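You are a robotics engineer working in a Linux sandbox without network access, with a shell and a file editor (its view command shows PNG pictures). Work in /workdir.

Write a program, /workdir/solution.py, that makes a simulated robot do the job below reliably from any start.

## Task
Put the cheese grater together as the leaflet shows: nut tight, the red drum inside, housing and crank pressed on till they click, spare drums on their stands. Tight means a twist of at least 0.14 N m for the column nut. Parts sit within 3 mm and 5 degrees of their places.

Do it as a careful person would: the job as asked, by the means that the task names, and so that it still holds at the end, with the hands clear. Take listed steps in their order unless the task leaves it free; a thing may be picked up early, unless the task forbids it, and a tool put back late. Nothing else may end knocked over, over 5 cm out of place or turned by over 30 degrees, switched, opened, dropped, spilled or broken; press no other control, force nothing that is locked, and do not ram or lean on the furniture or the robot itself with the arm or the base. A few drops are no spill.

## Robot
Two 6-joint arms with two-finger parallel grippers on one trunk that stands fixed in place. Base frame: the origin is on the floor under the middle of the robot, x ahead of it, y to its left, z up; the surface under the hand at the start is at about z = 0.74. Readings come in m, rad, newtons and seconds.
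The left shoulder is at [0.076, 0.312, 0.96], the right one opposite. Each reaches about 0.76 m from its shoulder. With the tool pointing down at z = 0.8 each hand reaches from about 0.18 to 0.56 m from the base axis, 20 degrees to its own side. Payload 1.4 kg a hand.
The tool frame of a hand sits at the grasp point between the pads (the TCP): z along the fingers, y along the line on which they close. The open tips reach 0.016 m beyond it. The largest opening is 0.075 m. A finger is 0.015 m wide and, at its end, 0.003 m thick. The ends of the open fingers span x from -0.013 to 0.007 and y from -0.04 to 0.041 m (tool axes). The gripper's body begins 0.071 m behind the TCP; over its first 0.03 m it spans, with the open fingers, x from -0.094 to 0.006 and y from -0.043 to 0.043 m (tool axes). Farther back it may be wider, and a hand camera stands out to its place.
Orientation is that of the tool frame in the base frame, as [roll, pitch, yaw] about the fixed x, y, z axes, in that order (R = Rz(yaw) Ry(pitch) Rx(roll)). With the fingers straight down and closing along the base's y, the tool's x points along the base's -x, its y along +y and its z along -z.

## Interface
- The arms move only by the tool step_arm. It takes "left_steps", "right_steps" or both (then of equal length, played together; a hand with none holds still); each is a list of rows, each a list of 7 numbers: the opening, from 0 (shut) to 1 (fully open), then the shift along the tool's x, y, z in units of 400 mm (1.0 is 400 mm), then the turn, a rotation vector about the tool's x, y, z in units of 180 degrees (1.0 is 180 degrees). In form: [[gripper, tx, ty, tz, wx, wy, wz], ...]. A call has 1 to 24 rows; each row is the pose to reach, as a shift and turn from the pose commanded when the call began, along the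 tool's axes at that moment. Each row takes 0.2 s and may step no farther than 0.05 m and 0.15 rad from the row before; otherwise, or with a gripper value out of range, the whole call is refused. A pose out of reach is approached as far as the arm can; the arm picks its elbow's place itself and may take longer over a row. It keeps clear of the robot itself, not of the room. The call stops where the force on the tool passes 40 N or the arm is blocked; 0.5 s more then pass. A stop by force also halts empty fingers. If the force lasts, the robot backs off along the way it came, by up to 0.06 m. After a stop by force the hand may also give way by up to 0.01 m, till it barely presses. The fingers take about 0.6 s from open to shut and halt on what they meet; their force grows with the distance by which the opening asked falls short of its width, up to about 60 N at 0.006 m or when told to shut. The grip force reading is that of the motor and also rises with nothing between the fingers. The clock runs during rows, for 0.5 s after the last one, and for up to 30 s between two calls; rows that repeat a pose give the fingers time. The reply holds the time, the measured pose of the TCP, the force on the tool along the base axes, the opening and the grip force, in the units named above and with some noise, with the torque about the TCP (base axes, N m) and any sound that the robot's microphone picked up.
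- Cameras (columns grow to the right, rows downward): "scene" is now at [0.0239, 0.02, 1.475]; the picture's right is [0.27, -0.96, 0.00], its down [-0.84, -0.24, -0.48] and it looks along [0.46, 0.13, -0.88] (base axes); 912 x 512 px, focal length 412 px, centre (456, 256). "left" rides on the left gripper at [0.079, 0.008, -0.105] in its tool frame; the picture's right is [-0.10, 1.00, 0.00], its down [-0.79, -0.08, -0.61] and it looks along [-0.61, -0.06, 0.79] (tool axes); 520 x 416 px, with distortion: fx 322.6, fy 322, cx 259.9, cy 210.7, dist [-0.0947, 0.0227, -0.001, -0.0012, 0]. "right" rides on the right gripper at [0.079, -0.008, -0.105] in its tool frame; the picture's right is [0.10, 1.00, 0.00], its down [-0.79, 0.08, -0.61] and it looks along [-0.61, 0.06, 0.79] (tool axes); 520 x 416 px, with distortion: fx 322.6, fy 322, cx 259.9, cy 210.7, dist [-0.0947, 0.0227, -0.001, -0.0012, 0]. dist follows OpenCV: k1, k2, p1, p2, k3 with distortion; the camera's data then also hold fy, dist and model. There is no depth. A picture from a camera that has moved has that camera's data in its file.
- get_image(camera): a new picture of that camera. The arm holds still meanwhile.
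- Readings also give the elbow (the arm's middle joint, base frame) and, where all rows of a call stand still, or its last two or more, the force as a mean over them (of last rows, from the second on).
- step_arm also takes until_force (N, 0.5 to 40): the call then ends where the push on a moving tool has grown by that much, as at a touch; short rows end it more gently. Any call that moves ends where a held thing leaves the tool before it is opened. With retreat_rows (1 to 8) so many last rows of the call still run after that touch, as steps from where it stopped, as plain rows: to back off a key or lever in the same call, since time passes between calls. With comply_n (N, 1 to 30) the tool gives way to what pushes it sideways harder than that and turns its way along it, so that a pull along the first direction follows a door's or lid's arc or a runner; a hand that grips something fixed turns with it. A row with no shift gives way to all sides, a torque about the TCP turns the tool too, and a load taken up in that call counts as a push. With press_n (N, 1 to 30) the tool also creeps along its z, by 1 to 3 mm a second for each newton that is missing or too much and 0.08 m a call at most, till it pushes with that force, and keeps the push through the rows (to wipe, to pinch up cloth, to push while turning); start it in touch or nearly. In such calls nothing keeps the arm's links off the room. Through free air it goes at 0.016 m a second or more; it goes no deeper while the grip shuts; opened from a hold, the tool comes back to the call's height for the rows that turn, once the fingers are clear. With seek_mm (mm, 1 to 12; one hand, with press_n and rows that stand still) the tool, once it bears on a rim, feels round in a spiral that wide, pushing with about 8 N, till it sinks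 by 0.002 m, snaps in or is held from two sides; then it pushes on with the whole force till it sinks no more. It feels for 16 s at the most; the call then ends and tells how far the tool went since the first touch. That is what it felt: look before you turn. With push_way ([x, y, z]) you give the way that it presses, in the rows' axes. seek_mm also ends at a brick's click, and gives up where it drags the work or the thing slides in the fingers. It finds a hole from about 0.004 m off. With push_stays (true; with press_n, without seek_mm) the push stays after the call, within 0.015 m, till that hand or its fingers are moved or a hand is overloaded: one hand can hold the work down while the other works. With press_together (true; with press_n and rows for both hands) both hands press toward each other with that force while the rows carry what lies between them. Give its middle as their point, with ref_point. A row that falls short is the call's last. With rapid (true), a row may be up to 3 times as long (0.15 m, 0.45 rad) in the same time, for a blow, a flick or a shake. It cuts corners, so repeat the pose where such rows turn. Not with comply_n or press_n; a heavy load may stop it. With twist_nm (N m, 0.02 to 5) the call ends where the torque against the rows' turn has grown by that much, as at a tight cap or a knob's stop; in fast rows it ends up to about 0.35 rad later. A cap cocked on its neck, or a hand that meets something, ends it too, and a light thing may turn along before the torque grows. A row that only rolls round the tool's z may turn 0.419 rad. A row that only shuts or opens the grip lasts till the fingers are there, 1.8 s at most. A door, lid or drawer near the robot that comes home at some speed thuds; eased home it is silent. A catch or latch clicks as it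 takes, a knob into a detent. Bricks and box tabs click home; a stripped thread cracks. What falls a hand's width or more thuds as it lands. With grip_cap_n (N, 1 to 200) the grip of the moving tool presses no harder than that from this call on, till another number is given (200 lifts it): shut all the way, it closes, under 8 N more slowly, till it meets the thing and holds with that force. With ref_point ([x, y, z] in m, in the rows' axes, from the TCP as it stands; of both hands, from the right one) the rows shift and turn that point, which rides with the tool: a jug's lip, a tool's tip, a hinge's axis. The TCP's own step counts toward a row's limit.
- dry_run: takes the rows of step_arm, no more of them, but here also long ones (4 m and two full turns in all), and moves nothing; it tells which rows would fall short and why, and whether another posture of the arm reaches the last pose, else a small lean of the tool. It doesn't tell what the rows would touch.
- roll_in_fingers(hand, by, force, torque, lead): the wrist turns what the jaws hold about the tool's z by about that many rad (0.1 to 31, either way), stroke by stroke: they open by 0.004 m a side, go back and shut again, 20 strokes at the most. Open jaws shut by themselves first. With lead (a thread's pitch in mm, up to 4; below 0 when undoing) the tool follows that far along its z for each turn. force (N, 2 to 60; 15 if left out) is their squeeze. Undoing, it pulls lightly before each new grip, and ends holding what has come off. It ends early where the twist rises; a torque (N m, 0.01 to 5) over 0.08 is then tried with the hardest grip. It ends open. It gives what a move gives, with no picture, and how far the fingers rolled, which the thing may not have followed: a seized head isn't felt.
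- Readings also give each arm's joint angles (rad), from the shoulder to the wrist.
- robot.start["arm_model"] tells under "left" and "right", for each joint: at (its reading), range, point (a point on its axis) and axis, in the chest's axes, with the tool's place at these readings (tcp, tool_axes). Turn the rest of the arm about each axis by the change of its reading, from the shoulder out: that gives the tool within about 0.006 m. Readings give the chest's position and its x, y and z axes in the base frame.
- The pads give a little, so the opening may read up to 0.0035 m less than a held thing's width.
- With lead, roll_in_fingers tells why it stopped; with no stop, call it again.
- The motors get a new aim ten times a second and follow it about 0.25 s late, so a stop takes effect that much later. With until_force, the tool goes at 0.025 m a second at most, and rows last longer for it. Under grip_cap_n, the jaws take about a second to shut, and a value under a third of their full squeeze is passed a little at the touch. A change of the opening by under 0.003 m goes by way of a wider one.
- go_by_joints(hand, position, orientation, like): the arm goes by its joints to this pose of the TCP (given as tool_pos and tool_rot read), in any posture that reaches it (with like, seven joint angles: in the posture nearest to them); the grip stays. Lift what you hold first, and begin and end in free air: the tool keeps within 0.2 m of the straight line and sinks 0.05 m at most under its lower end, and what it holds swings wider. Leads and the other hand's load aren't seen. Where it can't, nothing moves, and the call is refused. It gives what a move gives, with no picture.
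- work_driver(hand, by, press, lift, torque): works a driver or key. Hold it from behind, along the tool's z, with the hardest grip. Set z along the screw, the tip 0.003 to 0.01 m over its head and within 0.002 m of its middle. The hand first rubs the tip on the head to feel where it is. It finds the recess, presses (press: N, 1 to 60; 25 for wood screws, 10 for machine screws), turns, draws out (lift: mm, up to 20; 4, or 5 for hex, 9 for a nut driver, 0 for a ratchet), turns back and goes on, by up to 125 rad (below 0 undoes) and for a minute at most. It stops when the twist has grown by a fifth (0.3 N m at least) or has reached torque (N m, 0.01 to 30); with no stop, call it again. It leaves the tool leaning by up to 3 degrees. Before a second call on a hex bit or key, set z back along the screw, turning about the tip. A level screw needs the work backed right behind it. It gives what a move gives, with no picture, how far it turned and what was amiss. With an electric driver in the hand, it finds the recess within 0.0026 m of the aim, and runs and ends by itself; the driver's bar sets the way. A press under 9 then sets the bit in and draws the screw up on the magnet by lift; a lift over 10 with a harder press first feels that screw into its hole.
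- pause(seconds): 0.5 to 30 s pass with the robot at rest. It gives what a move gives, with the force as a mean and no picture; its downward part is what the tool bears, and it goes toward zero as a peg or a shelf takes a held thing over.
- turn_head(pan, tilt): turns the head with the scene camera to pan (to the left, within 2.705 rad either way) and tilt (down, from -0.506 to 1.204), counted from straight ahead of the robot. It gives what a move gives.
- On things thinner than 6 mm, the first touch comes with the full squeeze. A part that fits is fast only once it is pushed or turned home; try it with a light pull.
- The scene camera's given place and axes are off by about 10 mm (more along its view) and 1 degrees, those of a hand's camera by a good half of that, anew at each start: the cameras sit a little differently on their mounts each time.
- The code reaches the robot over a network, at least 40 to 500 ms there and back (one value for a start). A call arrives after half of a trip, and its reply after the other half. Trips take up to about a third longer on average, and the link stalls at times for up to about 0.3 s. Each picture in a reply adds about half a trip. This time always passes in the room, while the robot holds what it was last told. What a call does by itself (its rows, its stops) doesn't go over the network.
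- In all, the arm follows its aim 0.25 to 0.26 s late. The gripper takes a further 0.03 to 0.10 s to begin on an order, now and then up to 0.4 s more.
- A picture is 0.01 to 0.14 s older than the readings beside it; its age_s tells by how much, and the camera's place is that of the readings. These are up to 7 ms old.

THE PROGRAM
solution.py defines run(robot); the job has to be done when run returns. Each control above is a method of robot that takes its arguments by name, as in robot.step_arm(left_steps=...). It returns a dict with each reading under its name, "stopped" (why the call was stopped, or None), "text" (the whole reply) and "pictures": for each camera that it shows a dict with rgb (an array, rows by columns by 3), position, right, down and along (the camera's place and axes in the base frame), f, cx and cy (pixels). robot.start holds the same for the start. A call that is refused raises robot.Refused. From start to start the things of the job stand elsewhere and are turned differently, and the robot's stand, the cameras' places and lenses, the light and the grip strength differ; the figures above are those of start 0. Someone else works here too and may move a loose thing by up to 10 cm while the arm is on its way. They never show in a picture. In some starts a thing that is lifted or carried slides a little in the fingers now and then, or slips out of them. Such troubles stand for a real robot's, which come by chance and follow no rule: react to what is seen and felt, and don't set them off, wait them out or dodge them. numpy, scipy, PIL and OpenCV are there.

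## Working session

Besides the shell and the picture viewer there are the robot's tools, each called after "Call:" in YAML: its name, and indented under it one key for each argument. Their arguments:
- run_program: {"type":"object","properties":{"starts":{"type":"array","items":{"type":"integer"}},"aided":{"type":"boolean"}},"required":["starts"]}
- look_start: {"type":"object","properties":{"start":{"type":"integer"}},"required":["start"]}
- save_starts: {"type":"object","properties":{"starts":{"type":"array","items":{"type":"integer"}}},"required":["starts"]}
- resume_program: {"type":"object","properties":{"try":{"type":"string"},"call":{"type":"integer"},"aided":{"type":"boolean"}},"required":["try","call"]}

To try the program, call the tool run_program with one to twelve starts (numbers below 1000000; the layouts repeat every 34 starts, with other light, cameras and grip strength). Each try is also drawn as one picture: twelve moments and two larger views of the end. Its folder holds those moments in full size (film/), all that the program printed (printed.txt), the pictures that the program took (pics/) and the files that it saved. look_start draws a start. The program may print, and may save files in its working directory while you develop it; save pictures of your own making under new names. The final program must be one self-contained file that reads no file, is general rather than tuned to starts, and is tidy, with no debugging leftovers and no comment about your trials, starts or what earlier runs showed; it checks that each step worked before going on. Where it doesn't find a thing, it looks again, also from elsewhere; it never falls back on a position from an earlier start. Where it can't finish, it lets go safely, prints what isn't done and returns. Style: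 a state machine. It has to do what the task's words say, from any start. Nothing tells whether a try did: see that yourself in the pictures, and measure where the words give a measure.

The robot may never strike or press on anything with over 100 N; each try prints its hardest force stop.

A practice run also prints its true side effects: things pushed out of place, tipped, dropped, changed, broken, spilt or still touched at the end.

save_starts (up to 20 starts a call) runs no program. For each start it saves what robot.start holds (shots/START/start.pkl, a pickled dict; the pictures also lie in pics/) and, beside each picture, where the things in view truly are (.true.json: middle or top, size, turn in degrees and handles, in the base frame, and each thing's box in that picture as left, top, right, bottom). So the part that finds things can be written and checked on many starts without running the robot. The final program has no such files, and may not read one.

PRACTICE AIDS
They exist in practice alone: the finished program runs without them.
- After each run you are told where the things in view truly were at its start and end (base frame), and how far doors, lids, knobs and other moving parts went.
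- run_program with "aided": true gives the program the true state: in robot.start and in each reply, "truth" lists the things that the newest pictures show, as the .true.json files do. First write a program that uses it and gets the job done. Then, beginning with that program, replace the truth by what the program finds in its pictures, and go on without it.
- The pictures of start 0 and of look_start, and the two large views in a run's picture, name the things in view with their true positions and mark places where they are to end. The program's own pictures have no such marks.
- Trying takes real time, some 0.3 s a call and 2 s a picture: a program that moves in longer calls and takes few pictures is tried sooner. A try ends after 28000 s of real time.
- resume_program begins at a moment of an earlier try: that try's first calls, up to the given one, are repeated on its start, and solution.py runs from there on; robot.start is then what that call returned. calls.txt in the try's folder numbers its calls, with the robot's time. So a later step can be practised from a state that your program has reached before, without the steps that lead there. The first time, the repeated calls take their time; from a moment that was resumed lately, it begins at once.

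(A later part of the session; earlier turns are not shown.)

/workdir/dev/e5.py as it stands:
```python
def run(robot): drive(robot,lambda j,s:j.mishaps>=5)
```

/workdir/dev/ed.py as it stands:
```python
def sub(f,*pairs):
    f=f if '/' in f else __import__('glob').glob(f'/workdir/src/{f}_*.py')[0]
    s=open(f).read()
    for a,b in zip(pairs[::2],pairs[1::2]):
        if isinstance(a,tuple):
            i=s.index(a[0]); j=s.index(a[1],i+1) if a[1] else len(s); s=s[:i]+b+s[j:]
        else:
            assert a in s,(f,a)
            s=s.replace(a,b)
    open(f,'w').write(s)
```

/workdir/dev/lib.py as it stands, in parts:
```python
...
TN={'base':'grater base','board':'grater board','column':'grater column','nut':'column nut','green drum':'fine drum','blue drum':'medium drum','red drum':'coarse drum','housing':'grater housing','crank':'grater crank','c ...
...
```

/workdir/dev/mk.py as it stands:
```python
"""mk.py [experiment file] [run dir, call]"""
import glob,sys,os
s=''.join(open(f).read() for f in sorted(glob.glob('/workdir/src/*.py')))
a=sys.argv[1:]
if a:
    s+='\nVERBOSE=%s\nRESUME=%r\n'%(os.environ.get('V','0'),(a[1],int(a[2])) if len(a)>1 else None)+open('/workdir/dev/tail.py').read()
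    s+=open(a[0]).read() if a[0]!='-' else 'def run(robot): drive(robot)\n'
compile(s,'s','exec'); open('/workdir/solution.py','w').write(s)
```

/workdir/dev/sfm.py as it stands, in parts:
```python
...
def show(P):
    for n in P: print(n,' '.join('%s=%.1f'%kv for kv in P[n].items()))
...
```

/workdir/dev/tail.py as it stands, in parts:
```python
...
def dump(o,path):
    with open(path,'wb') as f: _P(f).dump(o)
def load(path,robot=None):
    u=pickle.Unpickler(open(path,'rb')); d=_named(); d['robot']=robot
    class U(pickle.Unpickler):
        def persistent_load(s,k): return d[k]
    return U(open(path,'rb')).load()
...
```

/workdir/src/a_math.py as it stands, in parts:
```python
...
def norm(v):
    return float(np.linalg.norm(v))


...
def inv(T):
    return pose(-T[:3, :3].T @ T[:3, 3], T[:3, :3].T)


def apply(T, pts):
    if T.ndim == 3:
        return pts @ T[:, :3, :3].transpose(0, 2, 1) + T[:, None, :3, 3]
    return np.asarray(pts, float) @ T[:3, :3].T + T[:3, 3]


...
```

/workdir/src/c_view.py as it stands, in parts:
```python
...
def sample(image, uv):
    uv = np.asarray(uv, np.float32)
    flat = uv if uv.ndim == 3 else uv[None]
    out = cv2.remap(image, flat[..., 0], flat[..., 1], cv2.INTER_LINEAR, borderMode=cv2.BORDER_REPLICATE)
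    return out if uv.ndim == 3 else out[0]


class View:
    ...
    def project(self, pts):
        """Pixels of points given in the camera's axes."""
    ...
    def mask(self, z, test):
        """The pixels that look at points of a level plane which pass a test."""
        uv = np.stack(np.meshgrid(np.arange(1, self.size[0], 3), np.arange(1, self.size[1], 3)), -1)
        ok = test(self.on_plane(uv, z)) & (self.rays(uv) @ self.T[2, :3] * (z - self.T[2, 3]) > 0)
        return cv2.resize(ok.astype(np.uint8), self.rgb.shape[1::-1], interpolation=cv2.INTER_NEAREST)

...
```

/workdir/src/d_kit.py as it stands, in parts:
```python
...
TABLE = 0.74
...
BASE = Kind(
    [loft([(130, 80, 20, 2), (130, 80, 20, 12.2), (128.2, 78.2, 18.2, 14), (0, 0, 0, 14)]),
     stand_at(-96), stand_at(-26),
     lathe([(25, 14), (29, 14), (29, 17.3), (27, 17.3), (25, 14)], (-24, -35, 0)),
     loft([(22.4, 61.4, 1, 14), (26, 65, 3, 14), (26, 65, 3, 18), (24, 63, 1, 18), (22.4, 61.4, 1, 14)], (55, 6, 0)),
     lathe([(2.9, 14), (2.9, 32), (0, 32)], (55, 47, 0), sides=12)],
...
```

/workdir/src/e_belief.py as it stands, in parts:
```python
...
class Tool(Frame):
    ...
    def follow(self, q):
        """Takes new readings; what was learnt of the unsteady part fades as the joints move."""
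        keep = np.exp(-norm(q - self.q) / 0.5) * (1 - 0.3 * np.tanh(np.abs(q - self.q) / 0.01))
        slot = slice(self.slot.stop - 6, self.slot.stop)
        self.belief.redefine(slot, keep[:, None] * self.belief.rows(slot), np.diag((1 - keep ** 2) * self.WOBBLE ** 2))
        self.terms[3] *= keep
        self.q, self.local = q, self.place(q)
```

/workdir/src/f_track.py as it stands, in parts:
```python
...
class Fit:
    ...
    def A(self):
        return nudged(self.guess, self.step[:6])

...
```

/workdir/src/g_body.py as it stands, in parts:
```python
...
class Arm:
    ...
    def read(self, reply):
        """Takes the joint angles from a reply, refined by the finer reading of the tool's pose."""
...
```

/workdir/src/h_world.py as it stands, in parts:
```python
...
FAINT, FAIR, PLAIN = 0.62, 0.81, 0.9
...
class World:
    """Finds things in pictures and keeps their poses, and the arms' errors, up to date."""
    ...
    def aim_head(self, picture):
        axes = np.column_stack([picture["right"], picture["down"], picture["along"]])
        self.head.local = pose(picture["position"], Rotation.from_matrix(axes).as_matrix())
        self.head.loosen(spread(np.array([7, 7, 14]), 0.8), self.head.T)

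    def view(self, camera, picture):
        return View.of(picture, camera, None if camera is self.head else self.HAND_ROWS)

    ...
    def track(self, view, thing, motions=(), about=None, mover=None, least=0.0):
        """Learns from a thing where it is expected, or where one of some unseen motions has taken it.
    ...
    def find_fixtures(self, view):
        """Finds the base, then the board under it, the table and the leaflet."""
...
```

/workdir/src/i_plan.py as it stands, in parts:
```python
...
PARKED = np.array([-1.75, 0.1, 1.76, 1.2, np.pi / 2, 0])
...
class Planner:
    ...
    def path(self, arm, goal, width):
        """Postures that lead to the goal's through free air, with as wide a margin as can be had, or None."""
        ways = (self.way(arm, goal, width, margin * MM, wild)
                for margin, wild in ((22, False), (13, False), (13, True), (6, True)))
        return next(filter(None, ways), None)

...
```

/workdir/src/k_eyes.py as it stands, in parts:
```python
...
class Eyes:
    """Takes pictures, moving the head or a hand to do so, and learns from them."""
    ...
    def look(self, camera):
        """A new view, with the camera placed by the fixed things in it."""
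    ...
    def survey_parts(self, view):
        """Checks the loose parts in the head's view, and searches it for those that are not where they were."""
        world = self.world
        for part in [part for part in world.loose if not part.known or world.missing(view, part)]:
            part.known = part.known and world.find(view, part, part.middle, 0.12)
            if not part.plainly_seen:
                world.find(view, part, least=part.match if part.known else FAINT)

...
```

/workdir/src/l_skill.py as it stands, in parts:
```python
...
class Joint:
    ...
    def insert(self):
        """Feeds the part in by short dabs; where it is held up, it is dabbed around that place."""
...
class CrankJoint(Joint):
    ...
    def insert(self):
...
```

View /workdir/v/a.png

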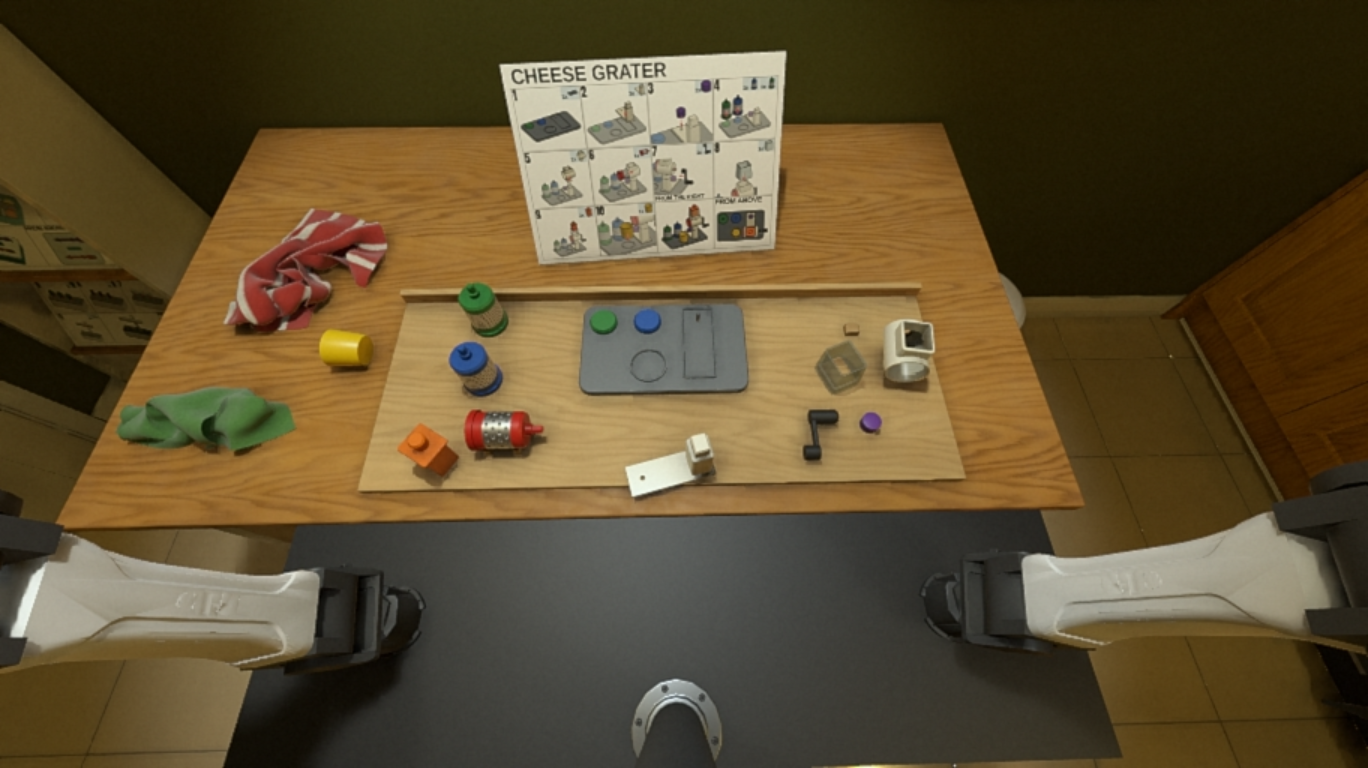

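```bash
cd /workdir; grep -n "def colours" -A12 src/c_view.py; grep -n "def tone" -A10 src/c_view.py; sed -n 63,72p src/d_kit.py; python3 dev/mk.py -; cat > dev/t49.py <<'EOF'
import sys; A=sys.argv[1:]; sys.argv=['x']
exec(open('/workdir/dev/show.py').read())
np.set_printoptions(precision=2)
rows=[]; keep=[]
for r in sorted(glob.glob('/workdir/runs/0[23]*')):
    run=os.path.basename(r)
    try: f=open(r+'/log.pkl','rb'); st=pickle.load(f)
    except Exception: continue
    if st[1]: continue
    for k in range(8):
        try: e=pickle.load(f)
        except Exception: break
        if e[0]=='get_image':
            if e[2]['camera']=='scene': keep.append((run,st[3],e[3]))
            break
D={run[9:]:(run,{k:v for k,v in st.items() if k!='pictures'},e) for run,st,e in keep}
pickle.dump(D,open('/workdir/dev/heads.pkl','wb')); print(len(D))
for s,(run,st,e) in D.items():
    W=World(st); p=e['pictures']['scene']; W.aim_head(p); v=W.view(W.head,p); W.track(v,W.deck)
    tr=e.get('truth') or []; tr=tr['things'] if isinstance(tr,dict) else tr; tr={t['name']:t for t in tr}
    if 'grater base' not in tr: continue
    c=np.array(tr['grater base']['centre'])
    def col(xs,ys,z): return np.median(sample(v.tone,v.project(apply(inv(v.T),np.stack(np.meshgrid(xs,ys,z),-1).reshape(-1,3)))),0)
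    board=col(c[0]+np.linspace(-.2,.08,20),c[1]+np.r_[np.linspace(-.4,-.16,15),np.linspace(.16,.4,15)],.752); base=col(c[0]+np.linspace(-.06,.06,10),c[1]+np.linspace(-.11,.11,15),.766)
    deck=col(np.linspace(.03,.14,10),np.linspace(-.22,.22,20),.88); wide=col(np.linspace(.3,.55,20),np.linspace(-.35,.35,40),.752)
    rows.append((s,np.r_[board,(base-board)[1:],(deck-board)[1:],wide-board]))
R=np.array([r for _,r in rows]); print(len(R)); print(np.percentile(R,[0,5,50,95,100],axis=0)); print(dict(rows)['209'])
EOF
python3 dev/t49.py
```

```text
78:    def colours(self):
79-        """Brightness, redness and yellowness beside those of the board."""
80-        return (self.tone - self.camera.cast.astype(np.float32)).transpose(2, 0, 1)
81-
82-    def mask(self, z, test):
83-        """The pixels that look at points of a level plane which pass a test."""
84-        uv = np.stack(np.meshgrid(np.arange(1, self.size[0], 3), np.arange(1, self.size[1], 3)), -1)
85-        ok = test(self.on_plane(uv, z)) & (self.rays(uv) @ self.T[2, :3] * (z - self.T[2, 3]) > 0)
86-        return cv2.resize(ok.astype(np.uint8), self.rgb.shape[1::-1], interpolation=cv2.INTER_NEAREST)
87-
88-    def edges_across(self, uv, normal, reach, count=4):
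89-        """Offsets (pixels) and strengths of the clearest edges along short lines across a contour."""
90-        steps = np.arange(-reach - 3, reach + 3.1, 0.5)
BASE = Kind(
    [loft([(130, 80, 20, 2), (130, 80, 20, 12.2), (128.2, 78.2, 18.2, 14), (0, 0, 0, 14)]),
     stand_at(-96), stand_at(-26),
     lathe([(25, 14), (29, 14), (29, 17.3), (27, 17.3), (25, 14)], (-24, -35, 0)),
     loft([(22.4, 61.4, 1, 14), (26, 65, 3, 14), (26, 65, 3, 18), (24, 63, 1, 18), (22.4, 61.4, 1, 14)], (55, 6, 0)),
     lathe([(2.9, 14), (2.9, 32), (0, 32)], (55, 47, 0), sides=12)],
    [Solid(130, 80, 20, 0, 14), rod(22, 0, 24, (-96, 44.3, 0)), rod(22, 0, 24, (-26, 44.3, 0)),
     rod(29, 0, 18, (-24, -35, 0)), Solid(26, 65, 3, 0, 18, (55, 6, 0)), rod(3, 0, 32, (55, 47, 0))],
    rests=[-EZ])
COLUMN = Kind(
67
0Traceback (most recent call last):
  File "/workdir/dev/t49.py", line 27, in <module>
    R=np.array([r for _,r in rows]); print(len(R)); print(np.percentile(R,[0,5,50,95,100],axis=0)); print(dict(rows)['209'])
                                                          ~~~~~~~~~~~~~^^^^^^^^^^^^^^^^^^^^^^^^^^
    return _quantile_unchecked(
        a, q, axis, out, overwrite_input, method, keepdims, weights)
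    return _ureduce(a,
                    func=_quantile_ureduce_func,
    ...<5 lines>...
                    overwrite_input=overwrite_input,
                    method=method)
    r = func(a, **kwargs)
    result = _quantile(arr,
                       quantiles=q,
    ...<2 lines>...
                       out=out,
                       weights=wgt)
    slices_having_nans = np.isnan(arr[-1, ...])
                                  ~~~^^^^^^^^^
IndexError: index -1 is out of bounds for axis 0 with size 0
```

```bash
cd /workdir; python3 -c "
import pickle
D=pickle.load(open('dev/heads.pkl','rb')); run,st,e=D['209']; print(e.keys()); print([t['name'] for t in e['truth']]); print([t['name'] for t in st['truth']])
run,st,e=D['200']; print([t['name'] for t in e['truth']])"; cat dev/t42.py; ls shots | wc -l
```

```text
dict_keys(['stopped', 'text', 'taken', 'truth', 'pictures'])
['grater column', 'coarse drum', 'fine drum', 'medium drum', 'feed chute', 'food pusher', 'catch cup', 'column nut', 'grater housing', 'grater crank', 'green napkin']
['grater column', 'coarse drum', 'fine drum', 'medium drum', 'feed chute', 'food pusher', 'catch cup', 'column nut', 'grater housing', 'grater crank', 'grater board', 'grater base']
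['grater column', 'coarse drum', 'fine drum', 'medium drum', 'feed chute', 'food pusher', 'catch cup', 'column nut', 'grater housing', 'grater crank', 'green napkin']
"""survey replay on first scene picture of runs"""
import sys; A=sys.argv[1:]; sys.argv=['x']
exec(open('/workdir/dev/show.py').read())
class One:
    def __init__(s,r): s.r=r
    def get_image(s,camera): return s.r
def first(run):
    f=open(f'/workdir/runs/{run}/log.pkl','rb'); out=[]
    while True:
        e=pickle.load(f); out.append(e)
        if e[0]=='get_image': return out
for r in sorted(x for g in A[0].split(',') for x in glob.glob(f'/workdir/runs/{g}*')):
    run=os.path.basename(r)
    try: L=first(run)
    except Exception: continue
    if L[0][1]: continue
    W=World(L[0][3])
    for a in W.arms: a.read(L[-2][3])
    tr=L[-1][3].get('truth') or []; tr=tr['things'] if isinstance(tr,dict) else tr; tr={t['name']:t for t in tr}
    fs=[]; F0=Fit.__init__
    def F1(s,*a,**k): F0(s,*a,**k); fs.append(s)
    Fit.__init__=F1
    e=Eyes(One(L[-1][3]),W,None,None); v=e.look(W.head); Fit.__init__=F0; f=fs[0]
    ok=W.find_fixtures(v); e.survey_parts(v); off=np.median([p.middle-tr[TN[p.name]]['centre'] for p in W.parts.values() if TN[p.name] in tr],0)
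    bad=[(p.name,p.known,round(p.match,2),((p.middle-tr[TN[p.name]]['centre']-off)*1e3).round() if TN[p.name] in tr else None) for p in W.parts.values() if not p.plainly_seen or TN[p.name] not in tr or norm(p.middle-tr[TN[p.name]]['centre']-off)>.008]
    print(run,'deck q%.2f n%d s%.0f'%(f.quality,f.contour.count,f.surprise()),ok,off*1e3,bad,flush=True)
40
```

```bash
cd /workdir; cat > dev/t49.py <<'EOF'
import sys; A=sys.argv[1:]; sys.argv=['x']
exec(open('/workdir/dev/show.py').read())
np.set_printoptions(precision=2)
rows=[]; D=pickle.load(open('/workdir/dev/heads.pkl','rb'))
for s,(run,st,e) in D.items():
    W=World(st); p=e['pictures']['scene']; W.aim_head(p); v=W.view(W.head,p); W.track(v,W.deck)
    tr=e.get('truth') or []; tr=tr['things'] if isinstance(tr,dict) else tr; tr={t['name']:t for t in tr}
    if 'coarse drum' not in tr: continue
    c=np.array(tr['coarse drum']['centre'])+[.145,-.22,0]
    def col(xs,ys,z): return np.median(sample(v.tone,v.project(apply(inv(v.T),np.stack(np.meshgrid(xs,ys,z),-1).reshape(-1,3)))),0)
    board=col(c[0]+np.linspace(-.2,.08,20),c[1]+np.r_[np.linspace(-.4,-.16,15),np.linspace(.16,.4,15)],.752); base=col(c[0]+np.linspace(-.06,.06,10),c[1]+np.linspace(-.11,.11,15),.766)
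    deck=col(np.linspace(.03,.14,10),np.linspace(-.22,.22,20),.88); wide=col(np.linspace(.3,.55,20),np.linspace(-.35,.35,40),.752)
    rows.append((s,np.r_[board,(base-board)[1:],(deck-board)[1:],wide-board]))
R=np.array([r for _,r in rows]); print(len(R)); print(np.percentile(R,[0,5,50,95,100],axis=0)); print(dict(rows)['209'])
EOF
python3 dev/t49.py
```

```text
67
[[ 4.77  0.18  0.41 -0.23 -0.42 -0.21 -0.41 -0.16 -0.01 -0.02]
 [ 4.81  0.21  0.43 -0.23 -0.41 -0.2  -0.4  -0.12 -0.01 -0.02]
 [ 4.97  0.26  0.5  -0.22 -0.41 -0.19 -0.39 -0.06 -0.01 -0.01]
 [ 5.17  0.3   0.52 -0.21 -0.39 -0.18 -0.38 -0.01  0.   -0.  ]
 [ 5.2   0.34  0.56 -0.19 -0.38 -0.15 -0.36 -0.    0.01  0.  ]]
[ 4.99  0.18  0.43 -0.22 -0.4  -0.19 -0.39 -0.06 -0.01 -0.02]
```

```bash
cd /workdir; cat > /tmp/e.py <<'EOF'
import sys; sys.path.insert(0,'/workdir/dev')
from ed import sub
sub('h','''        rows = view.tone[view.size[1] // 4:3 * view.size[1] // 4].reshape(-1, 3)
        view.camera.cast = np.array([np.percentile(rows[:, 0], 85), 0.27, 0.49])
''','''        within_reach = view.mask(TABLE, lambda p: (np.abs(p[..., :2] - [0.42, 0]) < [0.13, 0.35]).all(-1))
        view.camera.cast = np.median(view.tone[within_reach > 0], 0)
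''','''        return self.track(view, base)

''','''        return self.track(view, base, least=FAIR)

''','near, 0.12, (FAINT + PLAIN) / 2)','near, 0.12, FAIR)')
EOF
python3 /tmp/e.py; python3 dev/mk.py -; cat > dev/t50.py <<'EOF'
"""survey on all saved first head pictures, with random camera changes"""
import sys; A=sys.argv[1:]; sys.argv=['x']
exec(open('/workdir/dev/show.py').read())
class One:
    def __init__(s,r): s.r=r
    def get_image(s,camera): return s.r
D=pickle.load(open('/workdir/dev/heads.pkl','rb')); rng=np.random.default_rng(int(A[0])); amp=float(A[1]); ms=[]
for s,(run,st,r) in list(D.items())[int(A[0])%2::2]:
    W=World(st)
    for a in W.arms: a.q=PARKED.copy(); a.tool.follow(a.q)
    tr=r.get('truth') or []; tr=tr['things'] if isinstance(tr,dict) else tr; tr={t['name']:t for t in tr}
    p=r['pictures']['scene']; im=p['rgb'].astype(np.float32)
    if amp: p['rgb']=np.clip(cv2.GaussianBlur(im,(0,0),rng.uniform(.1,.6)*amp)*np.exp(amp*(rng.normal(0,.04,3)+rng.normal(0,.12)))+rng.normal(0,amp*rng.uniform(0,2),im.shape),0,255).astype(np.uint8)
    e=Eyes(One(r),W,None,None); v=e.look(W.head)
    if not W.find_fixtures(v): print(s,'NO BASE'); continue
    ms.append((W.base.match,W.leaflet.match))
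    e.survey_parts(v); off=np.median([p.middle-tr[TN[p.name]]['centre'] for p in W.parts.values() if TN[p.name] in tr],0)
    bad=[(p.name,p.known,round(p.match,2),((p.middle-tr[TN[p.name]]['centre']-off)*1e3).round() if TN[p.name] in tr else None) for p in W.parts.values() if not p.plainly_seen or TN[p.name] not in tr or norm(p.middle-tr[TN[p.name]]['centre']-off)>.008]
    b=norm((W.base.middle-off-tr['coarse drum']['centre'])[:2]-[.145,-.22])
    if bad or b>.008: print(s,'base err %.0f'%(b*1e3),bad,flush=True)
print(np.percentile(ms,[0,10,50],axis=0).round(2).tolist())
EOF
export OMP_NUM_THREADS=1; (timeout 570 python3 dev/t50.py 0 1 & timeout 570 python3 dev/t50.py 1 1; wait) 2>&1 | tail -30
```

```text
45 base err 2 [('column', True, np.float64(1.32), array([  9.,  -5., -15.]))]
95 base err 1 [('red drum', True, np.float64(1.01), array([ 5.,  3., -6.]))]
```

```bash
cd /workdir; uptime; ps aux --sort=-%cpu | head -4 | cut -c1-150; sed -i 's/    if bad or b>.008: print(s,/    if bad or b>.008 or len(A)>2: print(s,round(time.process_time()),ms[-1],/; s/in list(D.items())\[int(A\[0\])%2::2\]/in list(D.items())[::-1][int(A[0])%2::2]/' dev/t50.py; export OMP_NUM_THREADS=1; timeout 100 python3 dev/t50.py 0 0 v 2>&1 | tail -30
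```

```text
 10:34:49 up  8:51,  0 users,  load average: 1.96, 1.98, 1.95
USER       PID %CPU %MEM    VSZ   RSS TTY      STAT START   TIME COMMAND
root        52  0.7  0.0      0     0 ?        S    01:43   4:10 [kswapd0]
root         1  0.5  0.3  67912 14956 ?        S<Ll 01:43   3:02 /process_api --firecracker-init --addr 0.0.0.0:2024 --max-ws-buffer-size 32768 --bloc
209 28 (np.float64(1.2484630727767945), np.float64(1.3337943935394287)) base err 3 []
207 56 (np.float64(1.2293824338912964), np.float64(1.4269614601135254)) base err 2 []
205 79 (np.float64(1.271436014175415), np.float64(1.153552451133728)) base err 2 []
```

```bash
cd /workdir; python3 dev/mk.py dev/e5.py; rm -rf runs/00* runs/01*
```

```text
(no output)
```

Call:
run_program:
  starts: [209,210,211,212,213,214,215,216,217,218]
  aided: true

```text
start 209: the program ran to its end; ended at 906 s after 366 calls; force stops 0; side effects: none; picture: runs/037_start209/film.png
truly, at the start (base frame, m): grater column middle [0.252, 0.004, 0.795], turned 15.0 degrees; coarse drum middle [0.307, 0.232, 0.784], turned 64.0 degrees; fine drum middle [0.509, 0.295, 0.802], turned -75.0 degrees; medium drum middle [0.403, 0.29, 0.802], turned -21.0 degrees; feed chute middle [0.402, -0.257, 0.779], turned 23.0 degrees; food pusher middle [0.275, 0.332, 0.793], turned -122.0 degrees; catch cup middle [0.455, 0.503, 0.766], turned -1.0 degrees; column nut middle [0.317, -0.292, 0.761], turned 3.0 degrees; grater housing middle [0.414, -0.349, 0.801], turned -9.0 degrees; grater crank middle [0.299, -0.216, 0.763], turned 0.0 degrees; grater board middle [0.397, 0.012, 0.759], turned -90.0 degrees; grater base middle [0.452, 0.012, 0.768], turned -90.0 degrees
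truly, at the end (base frame, m): grater column middle [0.456, -0.044, 0.809], turned -90.0 degrees; coarse drum middle [0.416, -0.048, 0.883], turned 179.0 degrees; fine drum middle [0.496, 0.107, 0.816], turned 87.0 degrees; medium drum middle [0.495, 0.037, 0.816], turned -54.0 degrees; feed chute middle [0.416, -0.044, 0.946], turned 89.0 degrees; food pusher middle [0.416, -0.044, 0.955], turned -92.0 degrees; catch cup middle [0.416, 0.036, 0.792], turned -98.0 degrees; grater housing middle [0.415, -0.047, 0.881], turned -90.0 degrees; grater crank middle [0.42, -0.112, 0.857], turned -3.0 degrees; green napkin middle [0.35, 0.683, 0.76], its own corners [[0.371, 0.668, 0.74], [0.333, 0.562, 0.741], [0.396, 0.643, 0.751], [0.332, 0.827, 0.741]], 18% lying open

start 210: the program ran to its end; ended at 866 s after 351 calls; force stops 0; side effects: none; picture: runs/037_start210/film.png
truly, at the start (base frame, m): grater column middle [0.557, -0.268, 0.795], turned 6.0 degrees; coarse drum middle [0.357, 0.332, 0.784], turned 36.0 degrees; fine drum middle [0.469, 0.392, 0.802], turned 128.0 degrees; medium drum middle [0.561, 0.491, 0.802], turned 149.0 degrees; feed chute middle [0.55, -0.133, 0.779], turned -89.0 degrees; food pusher middle [0.286, 0.518, 0.793], turned 51.0 degrees; catch cup middle [0.424, 0.569, 0.766], turned -128.0 degrees; column nut middle [0.264, 0.246, 0.749], turned -24.0 degrees; grater housing middle [0.409, -0.418, 0.769], turned 36.0 degrees; grater crank middle [0.349, -0.116, 0.763], turned 0.0 degrees; green napkin middle [0.4, 0.783, 0.76], its own corners [[0.421, 0.768, 0.74], [0.383, 0.662, 0.741], [0.446, 0.743, 0.751], [0.382, 0.927, 0.741]], 18% lying open
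truly, at the end (base frame, m): grater column middle [0.508, 0.057, 0.809], turned -90.0 degrees; coarse drum middle [0.467, 0.053, 0.883], turned 180.0 degrees; fine drum middle [0.547, 0.207, 0.816], turned 102.0 degrees; medium drum middle [0.545, 0.137, 0.816], turned 65.0 degrees; feed chute middle [0.467, 0.057, 0.946], turned -89.0 degrees; food pusher middle [0.467, 0.057, 0.955], turned -90.0 degrees; catch cup middle [0.467, 0.136, 0.792], turned 135.0 degrees; column nut middle [0.549, 0.057, 0.781], turned -104.0 degrees; grater housing middle [0.467, 0.054, 0.881], turned -90.0 degrees; grater crank middle [0.472, -0.011, 0.857], turned -2.0 degrees

start 211: the program ran to its end; ended at 800 s after 355 calls; force stops 0; side effects: none; picture: runs/037_start211/film.png
truly, at the start (base frame, m): grater column middle [0.508, -0.133, 0.795], turned -90.0 degrees; coarse drum middle [0.357, 0.282, 0.784], turned 0.0 degrees; fine drum middle [0.445, 0.283, 0.802], turned -116.0 degrees; medium drum middle [0.568, 0.406, 0.802], turned -169.0 degrees; feed chute middle [0.44, -0.345, 0.779], turned -31.0 degrees; food pusher middle [0.295, 0.466, 0.793], turned -139.0 degrees; catch cup middle [0.48, 0.432, 0.778], turned 139.0 degrees; column nut middle [0.32, 0.065, 0.761], turned 33.0 degrees; grater housing middle [0.447, -0.211, 0.801], turned 81.0 degrees; grater crank middle [0.349, -0.166, 0.763], turned 0.0 degrees; grater board middle [0.447, 0.062, 0.759], turned -90.0 degrees; grater base middle [0.502, 0.062, 0.768], turned -90.0 degrees
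truly, at the end (base frame, m): grater column middle [0.508, 0.01, 0.809], turned -89.0 degrees; coarse drum middle [0.467, 0.004, 0.883], turned -179.0 degrees; fine drum middle [0.545, 0.16, 0.816], turned 14.0 degrees; medium drum middle [0.545, 0.091, 0.816], turned 149.0 degrees; feed chute middle [0.467, 0.009, 0.946], turned -89.0 degrees; food pusher middle [0.467, 0.008, 0.955], turned 91.0 degrees; catch cup middle [0.466, 0.089, 0.792], turned 124.0 degrees; column nut middle [0.549, 0.01, 0.781], turned 130.0 degrees; grater housing middle [0.467, 0.006, 0.881], turned -89.0 degrees; grater crank middle [0.465, -0.06, 0.856], turned -177.0 degrees

start 212: the program ran to its end; ended at 760 s after 334 calls; force stops 0; side effects: none; picture: runs/037_start212/film.png
truly, at the start (base frame, m): grater column middle [0.206, -0.197, 0.795], turned 1.0 degrees; coarse drum middle [0.257, 0.132, 0.784], turned 78.0 degrees; fine drum middle [0.335, 0.2, 0.802], turned -87.0 degrees; medium drum middle [0.456, 0.133, 0.802], turned -7.0 degrees; feed chute middle [0.225, -0.514, 0.779], turned 51.0 degrees; food pusher middle [0.362, 0.133, 0.793], turned 176.0 degrees; catch cup middle [0.383, 0.317, 0.778], turned 159.0 degrees; column nut middle [0.338, -0.346, 0.761], turned -56.0 degrees; grater housing middle [0.432, -0.488, 0.801], turned -164.0 degrees; grater crank middle [0.249, -0.316, 0.763], turned 0.0 degrees; grater board middle [0.347, -0.088, 0.759], turned -90.0 degrees; grater base middle [0.402, -0.088, 0.768], turned -90.0 degrees; grater leaflet middle [0.704, -0.166, 0.873], turned -71.0 degrees
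truly, at the end (base frame, m): grater column middle [0.407, -0.142, 0.809], turned -90.0 degrees; coarse drum middle [0.366, -0.146, 0.883], turned 180.0 degrees; fine drum middle [0.445, 0.008, 0.816], turned 46.0 degrees; medium drum middle [0.444, -0.062, 0.816], turned -107.0 degrees; feed chute middle [0.366, -0.142, 0.946], turned 90.0 degrees; food pusher middle [0.366, -0.142, 0.955], turned 90.0 degrees; catch cup middle [0.365, -0.063, 0.792], turned 140.0 degrees; column nut middle [0.447, -0.143, 0.781], turned 26.0 degrees; grater housing middle [0.366, -0.145, 0.881], turned -90.0 degrees; grater crank middle [0.37, -0.21, 0.857], turned -3.0 degrees; green napkin middle [0.299, 0.583, 0.76], its own corners [[0.321, 0.568, 0.74], [0.283, 0.462, 0.741], [0.346, 0.543, 0.751], [0.282, 0.727, 0.741]], 18% lying open

start 213: the program ran to its end; ended at 1407 s after 644 calls; force stops 0; side effects: none; picture: runs/037_start213/film.png
truly, at the start (base frame, m): grater column middle [0.397, -0.347, 0.795], turned 0.0 degrees; coarse drum middle [0.457, 0.232, 0.784], turned 83.0 degrees; fine drum middle [0.411, 0.531, 0.767], turned 1.0 degrees; medium drum middle [0.407, 0.356, 0.802], turned 157.0 degrees; feed chute middle [0.545, -0.393, 0.779], turned 169.0 degrees; food pusher middle [0.554, 0.258, 0.793], turned 143.0 degrees; catch cup middle [0.642, 0.227, 0.778], turned -12.0 degrees; column nut middle [0.487, -0.037, 0.761], turned 175.0 degrees; grater housing middle [0.634, -0.366, 0.801], turned -14.0 degrees; grater crank middle [0.449, -0.216, 0.763], turned 0.0 degrees; green napkin middle [0.5, 0.683, 0.76], its own corners [[0.521, 0.668, 0.74], [0.483, 0.562, 0.741], [0.546, 0.643, 0.751], [0.482, 0.826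, 0.741]], 18% lying open
truly, at the end (base frame, m): grater column middle [0.597, -0.046, 0.809], turned -93.0 degrees; coarse drum middle [0.556, -0.048, 0.883], turned 176.0 degrees; fine drum middle [0.642, 0.102, 0.816], turned -129.0 degrees; medium drum middle [0.639, 0.033, 0.816], turned -143.0 degrees; feed chute middle [0.556, -0.044, 0.946], turned 86.0 degrees; food pusher middle [0.556, -0.044, 0.955], turned 85.0 degrees; catch cup middle [0.559, 0.035, 0.792], turned -56.0 degrees; column nut middle [0.638, -0.047, 0.781], turned 16.0 degrees; grater housing middle [0.556, -0.046, 0.881], turned -94.0 degrees; grater crank middle [0.556, -0.112, 0.857], turned -7.0 degrees

start 214: the program ran to its end; ended at 794 s after 327 calls; force stops 0; side effects: none; picture: runs/037_start214/film.png
truly, at the start (base frame, m): grater column middle [0.426, -0.202, 0.795], turned 104.0 degrees; coarse drum middle [0.307, 0.232, 0.784], turned 71.0 degrees; fine drum middle [0.408, 0.254, 0.802], turned 11.0 degrees; medium drum middle [0.507, 0.294, 0.802], turned -49.0 degrees; feed chute middle [0.234, -0.093, 0.779], turned 25.0 degrees; food pusher middle [0.294, 0.345, 0.793], turned 144.0 degrees; catch cup middle [0.394, 0.426, 0.778], turned -132.0 degrees; column nut middle [0.339, 0.052, 0.761], turned 161.0 degrees; grater housing middle [0.469, -0.362, 0.801], turned 23.0 degrees; grater crank middle [0.299, -0.216, 0.763], turned 0.0 degrees; grater board middle [0.397, 0.012, 0.759], turned -90.0 degrees; grater base middle [0.452, 0.012, 0.768], turned -90.0 degrees; grater leaflet middle [0.686, 0.046, 0.873], turned -93.0 degrees
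truly, at the end (base frame, m): grater column middle [0.456, -0.043, 0.809], turned -90.0 degrees; coarse drum middle [0.415, -0.047, 0.883], turned 179.0 degrees; fine drum middle [0.495, 0.107, 0.816], turned -179.0 degrees; medium drum middle [0.494, 0.037, 0.816], turned -79.0 degrees; feed chute middle [0.415, -0.042, 0.946], turned -91.0 degrees; food pusher middle [0.415, -0.042, 0.955], turned 89.0 degrees; catch cup middle [0.415, 0.036, 0.792], turned 91.0 degrees; column nut middle [0.497, -0.044, 0.781], turned -86.0 degrees; grater housing middle [0.415, -0.046, 0.881], turned -91.0 degrees; grater crank middle [0.419, -0.111, 0.857], turned -2.0 degrees; green napkin middle [0.35, 0.683, 0.76], its own corners [[0.371, 0.668, 0.74], [0.333, 0.562, 0.741], [0.396, 0.643, 0.751], [0.332, 0.827, 0.741]], 18% lying open

start 215: the program ran to its end; ended at 1172 s after 522 calls; force stops 0; side effects: none; picture: runs/037_start215/film.png
truly, at the start (base frame, m): grater column middle [0.371, -0.162, 0.795], turned 87.0 degrees; coarse drum middle [0.407, 0.182, 0.784], turned 130.0 degrees; fine drum middle [0.421, -0.006, 0.802], turned 175.0 degrees; medium drum middle [0.412, 0.429, 0.795], turned 121.0 degrees; feed chute middle [0.429, -0.446, 0.779], turned -18.0 degrees; food pusher middle [0.376, 0.279, 0.793], turned 58.0 degrees; catch cup middle [0.615, 0.36, 0.778], turned -61.0 degrees; column nut middle [0.342, -0.094, 0.761], turned 64.0 degrees; grater crank middle [0.399, -0.266, 0.763], turned 0.0 degrees; green napkin middle [0.45, 0.633, 0.76], its own corners [[0.471, 0.618, 0.74], [0.433, 0.512, 0.741], [0.496, 0.593, 0.751], [0.432, 0.776, 0.741]], 18% lying open; grater board middle [0.497, -0.038, 0.759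], turned -90.0 degrees; grater base middle [0.552, -0.038, 0.768], turned -90.0 degrees
truly, at the end (base frame, m): grater column middle [0.556, -0.094, 0.809], turned -90.0 degrees; coarse drum middle [0.515, -0.098, 0.883], turned 179.0 degrees; fine drum middle [0.595, 0.057, 0.816], turned 114.0 degrees; medium drum middle [0.596, -0.012, 0.816], turned 62.0 degrees; feed chute middle [0.515, -0.094, 0.946], turned 90.0 degrees; food pusher middle [0.515, -0.093, 0.955], turned 90.0 degrees; catch cup middle [0.516, -0.013, 0.792], turned -112.0 degrees; column nut middle [0.597, -0.094, 0.781], turned -48.0 degrees; grater housing middle [0.515, -0.097, 0.881], turned -90.0 degrees; grater crank middle [0.518, -0.162, 0.856], turned -3.0 degrees

start 216: the program ran to its end; ended at 913 s after 376 calls; force stops 0; side effects: none; picture: runs/037_start216/film.png
truly, at the start (base frame, m): grater column middle [0.485, -0.335, 0.795], turned -108.0 degrees; coarse drum middle [0.357, 0.282, 0.784], turned 77.0 degrees; fine drum middle [0.287, 0.1, 0.802], turned -25.0 degrees; medium drum middle [0.571, 0.435, 0.802], turned 80.0 degrees; feed chute middle [0.36, -0.332, 0.779], turned -172.0 degrees; food pusher middle [0.465, 0.271, 0.793], turned -164.0 degrees; catch cup middle [0.347, 0.188, 0.778], turned 178.0 degrees; column nut middle [0.481, -0.11, 0.761], turned -68.0 degrees; grater housing middle [0.487, -0.195, 0.801], turned -91.0 degrees; grater crank middle [0.349, -0.166, 0.763], turned 0.0 degrees; grater board middle [0.447, 0.062, 0.759], turned -90.0 degrees; grater base middle [0.502, 0.062, 0.768], turned -90.0 degrees
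truly, at the end (base frame, m): grater column middle [0.505, 0.007, 0.809], turned -91.0 degrees; coarse drum middle [0.464, 0.003, 0.883], turned 179.0 degrees; fine drum middle [0.545, 0.157, 0.816], turned -175.0 degrees; medium drum middle [0.544, 0.088, 0.816], turned 12.0 degrees; feed chute middle [0.463, 0.008, 0.946], turned -91.0 degrees; food pusher middle [0.464, 0.008, 0.955], turned -91.0 degrees; catch cup middle [0.464, 0.087, 0.792], turned -176.0 degrees; column nut middle [0.545, 0.006, 0.781], turned 79.0 degrees; grater housing middle [0.464, 0.005, 0.881], turned -91.0 degrees; grater crank middle [0.467, -0.061, 0.857], turned -4.0 degrees

start 217: the program ran to its end; ended at 932 s after 471 calls; force stops 0; side effects: none; picture: runs/037_start217/film.png
truly, at the start (base frame, m): grater column middle [0.357, -0.107, 0.795], turned 118.0 degrees; coarse drum middle [0.407, 0.232, 0.784], turned 0.0 degrees; fine drum middle [0.53, 0.191, 0.802], turned 102.0 degrees; medium drum middle [0.618, 0.363, 0.802], turned 26.0 degrees; feed chute middle [0.502, -0.363, 0.779], turned 103.0 degrees; food pusher middle [0.373, 0.511, 0.764], turned 94.0 degrees; catch cup middle [0.385, 0.338, 0.778], turned 45.0 degrees; column nut middle [0.411, 0.029, 0.761], turned -55.0 degrees; grater housing middle [0.392, -0.376, 0.801], turned -34.0 degrees; grater crank middle [0.399, -0.216, 0.763], turned 0.0 degrees; grater board middle [0.497, 0.012, 0.759], turned -90.0 degrees; grater base middle [0.552, 0.012, 0.768], turned -90.0 degrees; green napkin middle [0.45, 0.683, 0.76], its own corners [[0.471, 0.668, 0.74], [0.433, 0.562, 0.741], [0.496, 0.643, 0.751], [0.432, 0.826, 0.741]], 18% lying open
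truly, at the end (base frame, m): grater column middle [0.556, -0.042, 0.809], turned -90.0 degrees; coarse drum middle [0.515, -0.046, 0.883], turned 179.0 degrees; fine drum middle [0.596, 0.109, 0.816], turned 60.0 degrees; medium drum middle [0.595, 0.04, 0.816], turned 74.0 degrees; feed chute middle [0.515, -0.042, 0.946], turned 89.0 degrees; food pusher middle [0.515, -0.042, 0.955], turned -91.0 degrees; catch cup middle [0.515, 0.038, 0.792], turned -79.0 degrees; column nut middle [0.597, -0.042, 0.781], turned 81.0 degrees; grater housing middle [0.515, -0.045, 0.881], turned -90.0 degrees; grater crank middle [0.518, -0.11, 0.857], turned -4.0 degrees

start 218: the program ran to its end; ended at 872 s after 333 calls; force stops 0; side effects: none; picture: runs/037_start218/film.png
truly, at the start (base frame, m): grater column middle [0.278, -0.059, 0.795], turned -168.0 degrees; coarse drum middle [0.307, 0.232, 0.784], turned 97.0 degrees; fine drum middle [0.29, 0.552, 0.767], turned -14.0 degrees; medium drum middle [0.245, 0.13, 0.802], turned 97.0 degrees; feed chute middle [0.276, -0.417, 0.779], turned -99.0 degrees; food pusher middle [0.474, 0.404, 0.793], turned 31.0 degrees; catch cup middle [0.419, 0.223, 0.778], turned -105.0 degrees; column nut middle [0.333, -0.337, 0.761], turned -62.0 degrees; grater housing middle [0.432, -0.327, 0.801], turned 144.0 degrees; grater crank middle [0.3, -0.216, 0.763], turned 0.0 degrees; grater board middle [0.397, 0.012, 0.759], turned -90.0 degrees; grater base middle [0.452, 0.012, 0.768], turned -90.0 degrees; green napkin middle [0.349, 0.683, 0.76], its own corners [[0.371, 0.668, 0.74], [0.333, 0.563, 0.741], [0.396, 0.643, 0.751], [0.332, 0.827, 0.741]], 18% lying open; red striped towel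 middle [0.605, 0.632, 0.759], its own corners [[0.579, 0.719, 0.753], [0.514, 0.599, 0.741], [0.592, 0.523, 0.742], [0.778, 0.672, 0.742]], 31% lying open
truly, at the end (base frame, m): grater column middle [0.454, -0.043, 0.809], turned -91.0 degrees; coarse drum middle [0.413, -0.047, 0.883], turned 179.0 degrees; fine drum middle [0.493, 0.107, 0.816], turned -123.0 degrees; medium drum middle [0.494, 0.037, 0.816], turned 45.0 degrees; feed chute middle [0.413, -0.042, 0.946], turned 89.0 degrees; food pusher middle [0.413, -0.042, 0.955], turned 89.0 degrees; catch cup middle [0.413, 0.037, 0.792], turned 115.0 degrees; column nut middle [0.495, -0.044, 0.781], turned -81.0 degrees; grater housing middle [0.413, -0.045, 0.881], turned -91.0 degrees; grater crank middle [0.412, -0.111, 0.856], turned -121.0 degrees; green napkin middle [0.348, 0.683, 0.759], its own corners [[0.371, 0.668, 0.74], [0.327, 0.564, 0.741], [0.397, 0.642, 0.749], [0.332, 0.827, 0.741]], 19% lying open
```

```bash
cd /workdir; ls runs | tail -3; python3 dev/sum.py
```

```text
037_start216
037_start217
037_start218
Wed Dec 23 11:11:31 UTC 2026
#### 037_start209
 #0 | COL#24 r0 (0.4,0.4) d3 | NUT#49 r9 (0.5,0.6) d2 | GRE#137 l0 (0.7,0.6) d1 | BLU#159 l20 (0.1,0.3) d1 | HOU#179 r19 <snap> (0.6,0.5) d2 | RED#202 l1* l27 (2.0,0.9) d5 | CRA#246 r2 <snap> (1.9,1.8) d1 | CHU#280 r20 (1.0,0.8) d1 | PUS#300 l1* r30 (2.2,2.6) d6 | CUP#341 l29 (0.9,0.2) d1 | #362 [#365 The grater is assembled.] t= 903
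#### 037_start210
 #0 | COL#25 r20 (0.5,1.1) d5 | NUT#60 l20 (0.6,2.3) d2 | GRE#146 l10 (1.0,0.1) d1 | BLU#163 l20 (1.3,0.2) d2 | HOU#183 r13* l20 <snap> (0.7,1.4) d2 | RED#222 l10 (1.0,0.8) d6 | CRA#250 r1 <snap> (0.8,0.8) d1 | CHU#281 r40 (0.9,0.6) d1 | PUS#304 l30 (0.9,0.3) d7 | CUP#328 l40 (1.5,0.2) d1 | #347 [#350 The grater is assembled.] t= 863
#### 037_start211
 #0 | COL#24 r20 (1.3,0.7) d2 | NUT#43 l22 (0.2,0.1) d2 | GRE#152 l10 (1.4,0.2) d1 | BLU#172 l20 (1.4,0.3) d1 | HOU#187 r0* l30 <snap> (0.5,0.7) d2 | RED#226 l26 (1.8,0.4) d5 | CRA#254 r1 <snap> (1.1,2.0) d1 | CHU#288 r40 (1.4,0.9) d1 | PUS#307 l71 (0.6,2.1) d8 | CUP#333 l40 (1.6,0.3) d1 | #351 [#354 The grater is assembled.] t= 798
#### 037_start212
 #0 | COL#27 r20 (0.9,0.3) d2 | NUT#47 r1 (0.4,0.6) d1 | GRE#128 l1 (2.0,1.7) d1 | BLU#148 l19 (0.4,0.8) d2 | HOU#166 r10 <snap> (0.8,1.6) d2 | RED#190 l30 (1.9,0.6) d6 | CRA#219 r1* r2 <snap> (1.7,0.9) d1 | CHU#269 r18 (0.7,0.2) d1 | PUS#287 r30 (1.4,1.2) d6 | CUP#312 l39 (1.3,0.4) d1 | #330 [#333 The grater is assembled.] t= 758
#### 037_start213
 #0 | COL#24 r1* r30 (0.4,1.0) d3 | NUT#60 r52 (0.8,0.3) d1 | GRE#405 l3* l43 (1.0,0.2) d2 | BLU#439 l60 (1.4,0.2) d2 | HOU#462 r30* r39 <snap> (1.0,0.7) d2 | RED#499 l20 (0.4,0.5) d5 | CRA#530 r1 <snap> (1.1,2.0) d1 | CHU#566 r40 (0.8,0.7) d2 | PUS#591 l69 (2.2,1.6) d6 | CUP#619 l40 (1.0,0.5) d1 | #640 [#643 The grater is assembled.] t= 1404
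#### 037_start214
 #0 | COL#24 r0 (1.0,0.8) d2 | NUT#43 r5 (0.4,0.7) d1 | GRE#126 l0 (1.4,0.5) d1 | BLU#146 l20 (1.2,0.2) d1 | HOU#163 r1* r21 <snap> (0.9,1.5) d2 | RED#203 l29 (1.0,0.5) d5 | CRA#231 r1 <snap> (1.8,1.0) d1 | CHU#264 r40 (1.3,0.7) d1 | PUS#283 l40 (1.0,0.6) d5 | CUP#306 l40 (0.7,0.5) d1 | #323 [#326 The grater is assembled.] t= 791
#### 037_start215
 #0 | COL#24 r20 (1.5,1.0) d2 | NUT#45 r30 (0.8,2.1) d5 | GRE#191 l40 (0.8,0.0) d10 | BLU#224 l50 (1.9,0.2) d4 | HOU#245 r42 <snap> (1.2,1.9) d2 | RED#269 l2* l27 (1.2,0.3) d5 | CRA#312 r2 <snap> (1.9,2.6) d1 | CHU#346 r31 (1.3,0.7) d1 | PUS#367 l67 [#378 the pusher does not go in.] search r70 (0.9,3.5) d54 | CUP#500 l40 (1.9,0.4) d1 | #518 [#521 The grater is assembled.] t= 1170
#### 037_start216
 #0 | COL#24 r20 (0.9,0.5) d3 | NUT#45 r1* r24 (0.7,2.1) d1 | GRE#180 l10 (0.9,0.4) d1 | BLU#199 l20 (0.9,0.2) d1 | HOU#219 r30 <snap> (1.7,2.3) d3 | RED#243 l19 (1.0,0.2) d5 | CRA#272 r1 <snap> (0.7,0.4) d1 | CHU#307 r32 (1.2,0.9) d1 | PUS#326 l70 (3.0,2.2) (2.5,1.4) d8 | CUP#354 l40 (1.4,0.4) d1 | #372 [#375 The grater is assembled.] t= 911
#### 037_start217
 #0 | COL#24 r30 (1.7,0.5) d2 | NUT#44 r39 (1.1,4.2) d4 | GRE#278 l30 (1.2,0.3) d2 | BLU#300 l50 (0.4,0.2) d1 | HOU#319 r30 <snap> (0.8,1.4) d2 | RED#341 l30 (2.1,0.7) d6 | CRA#369 r1 <snap> (1.7,1.4) d1 | CHU#405 r41 (1.5,0.3) d1 | PUS#425 l16 (0.7,1.2) d6 | CUP#450 l40 (1.5,0.4) d1 | #467 [#470 The grater is assembled.] t= 930
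#### 037_start218
 #0 | COL#24 r0 (0.9,0.8) d2 | NUT#44 r5 (0.4,0.7) d1 | GRE#128 l25 (0.9,0.4) d1 | BLU#150 l10 (1.1,0.3) d1 | HOU#168 r20 <snap> (1.2,1.9) d2 | RED#192 l30 (2.7,0.6) (3.9,0.8) (3.7,0.7) [#218 the red drum is not home.] (1.0,0.2) d5 | CRA#230 r1 <snap> (2.0,0.9) d1 | CHU#263 r32 (1.3,0.7) d1 | PUS#285 l40 (1.4,0.7) d5 | CUP#310 l40 (1.1,0.4) d1 | #329 [#332 The grater is assembled.] t= 869
```

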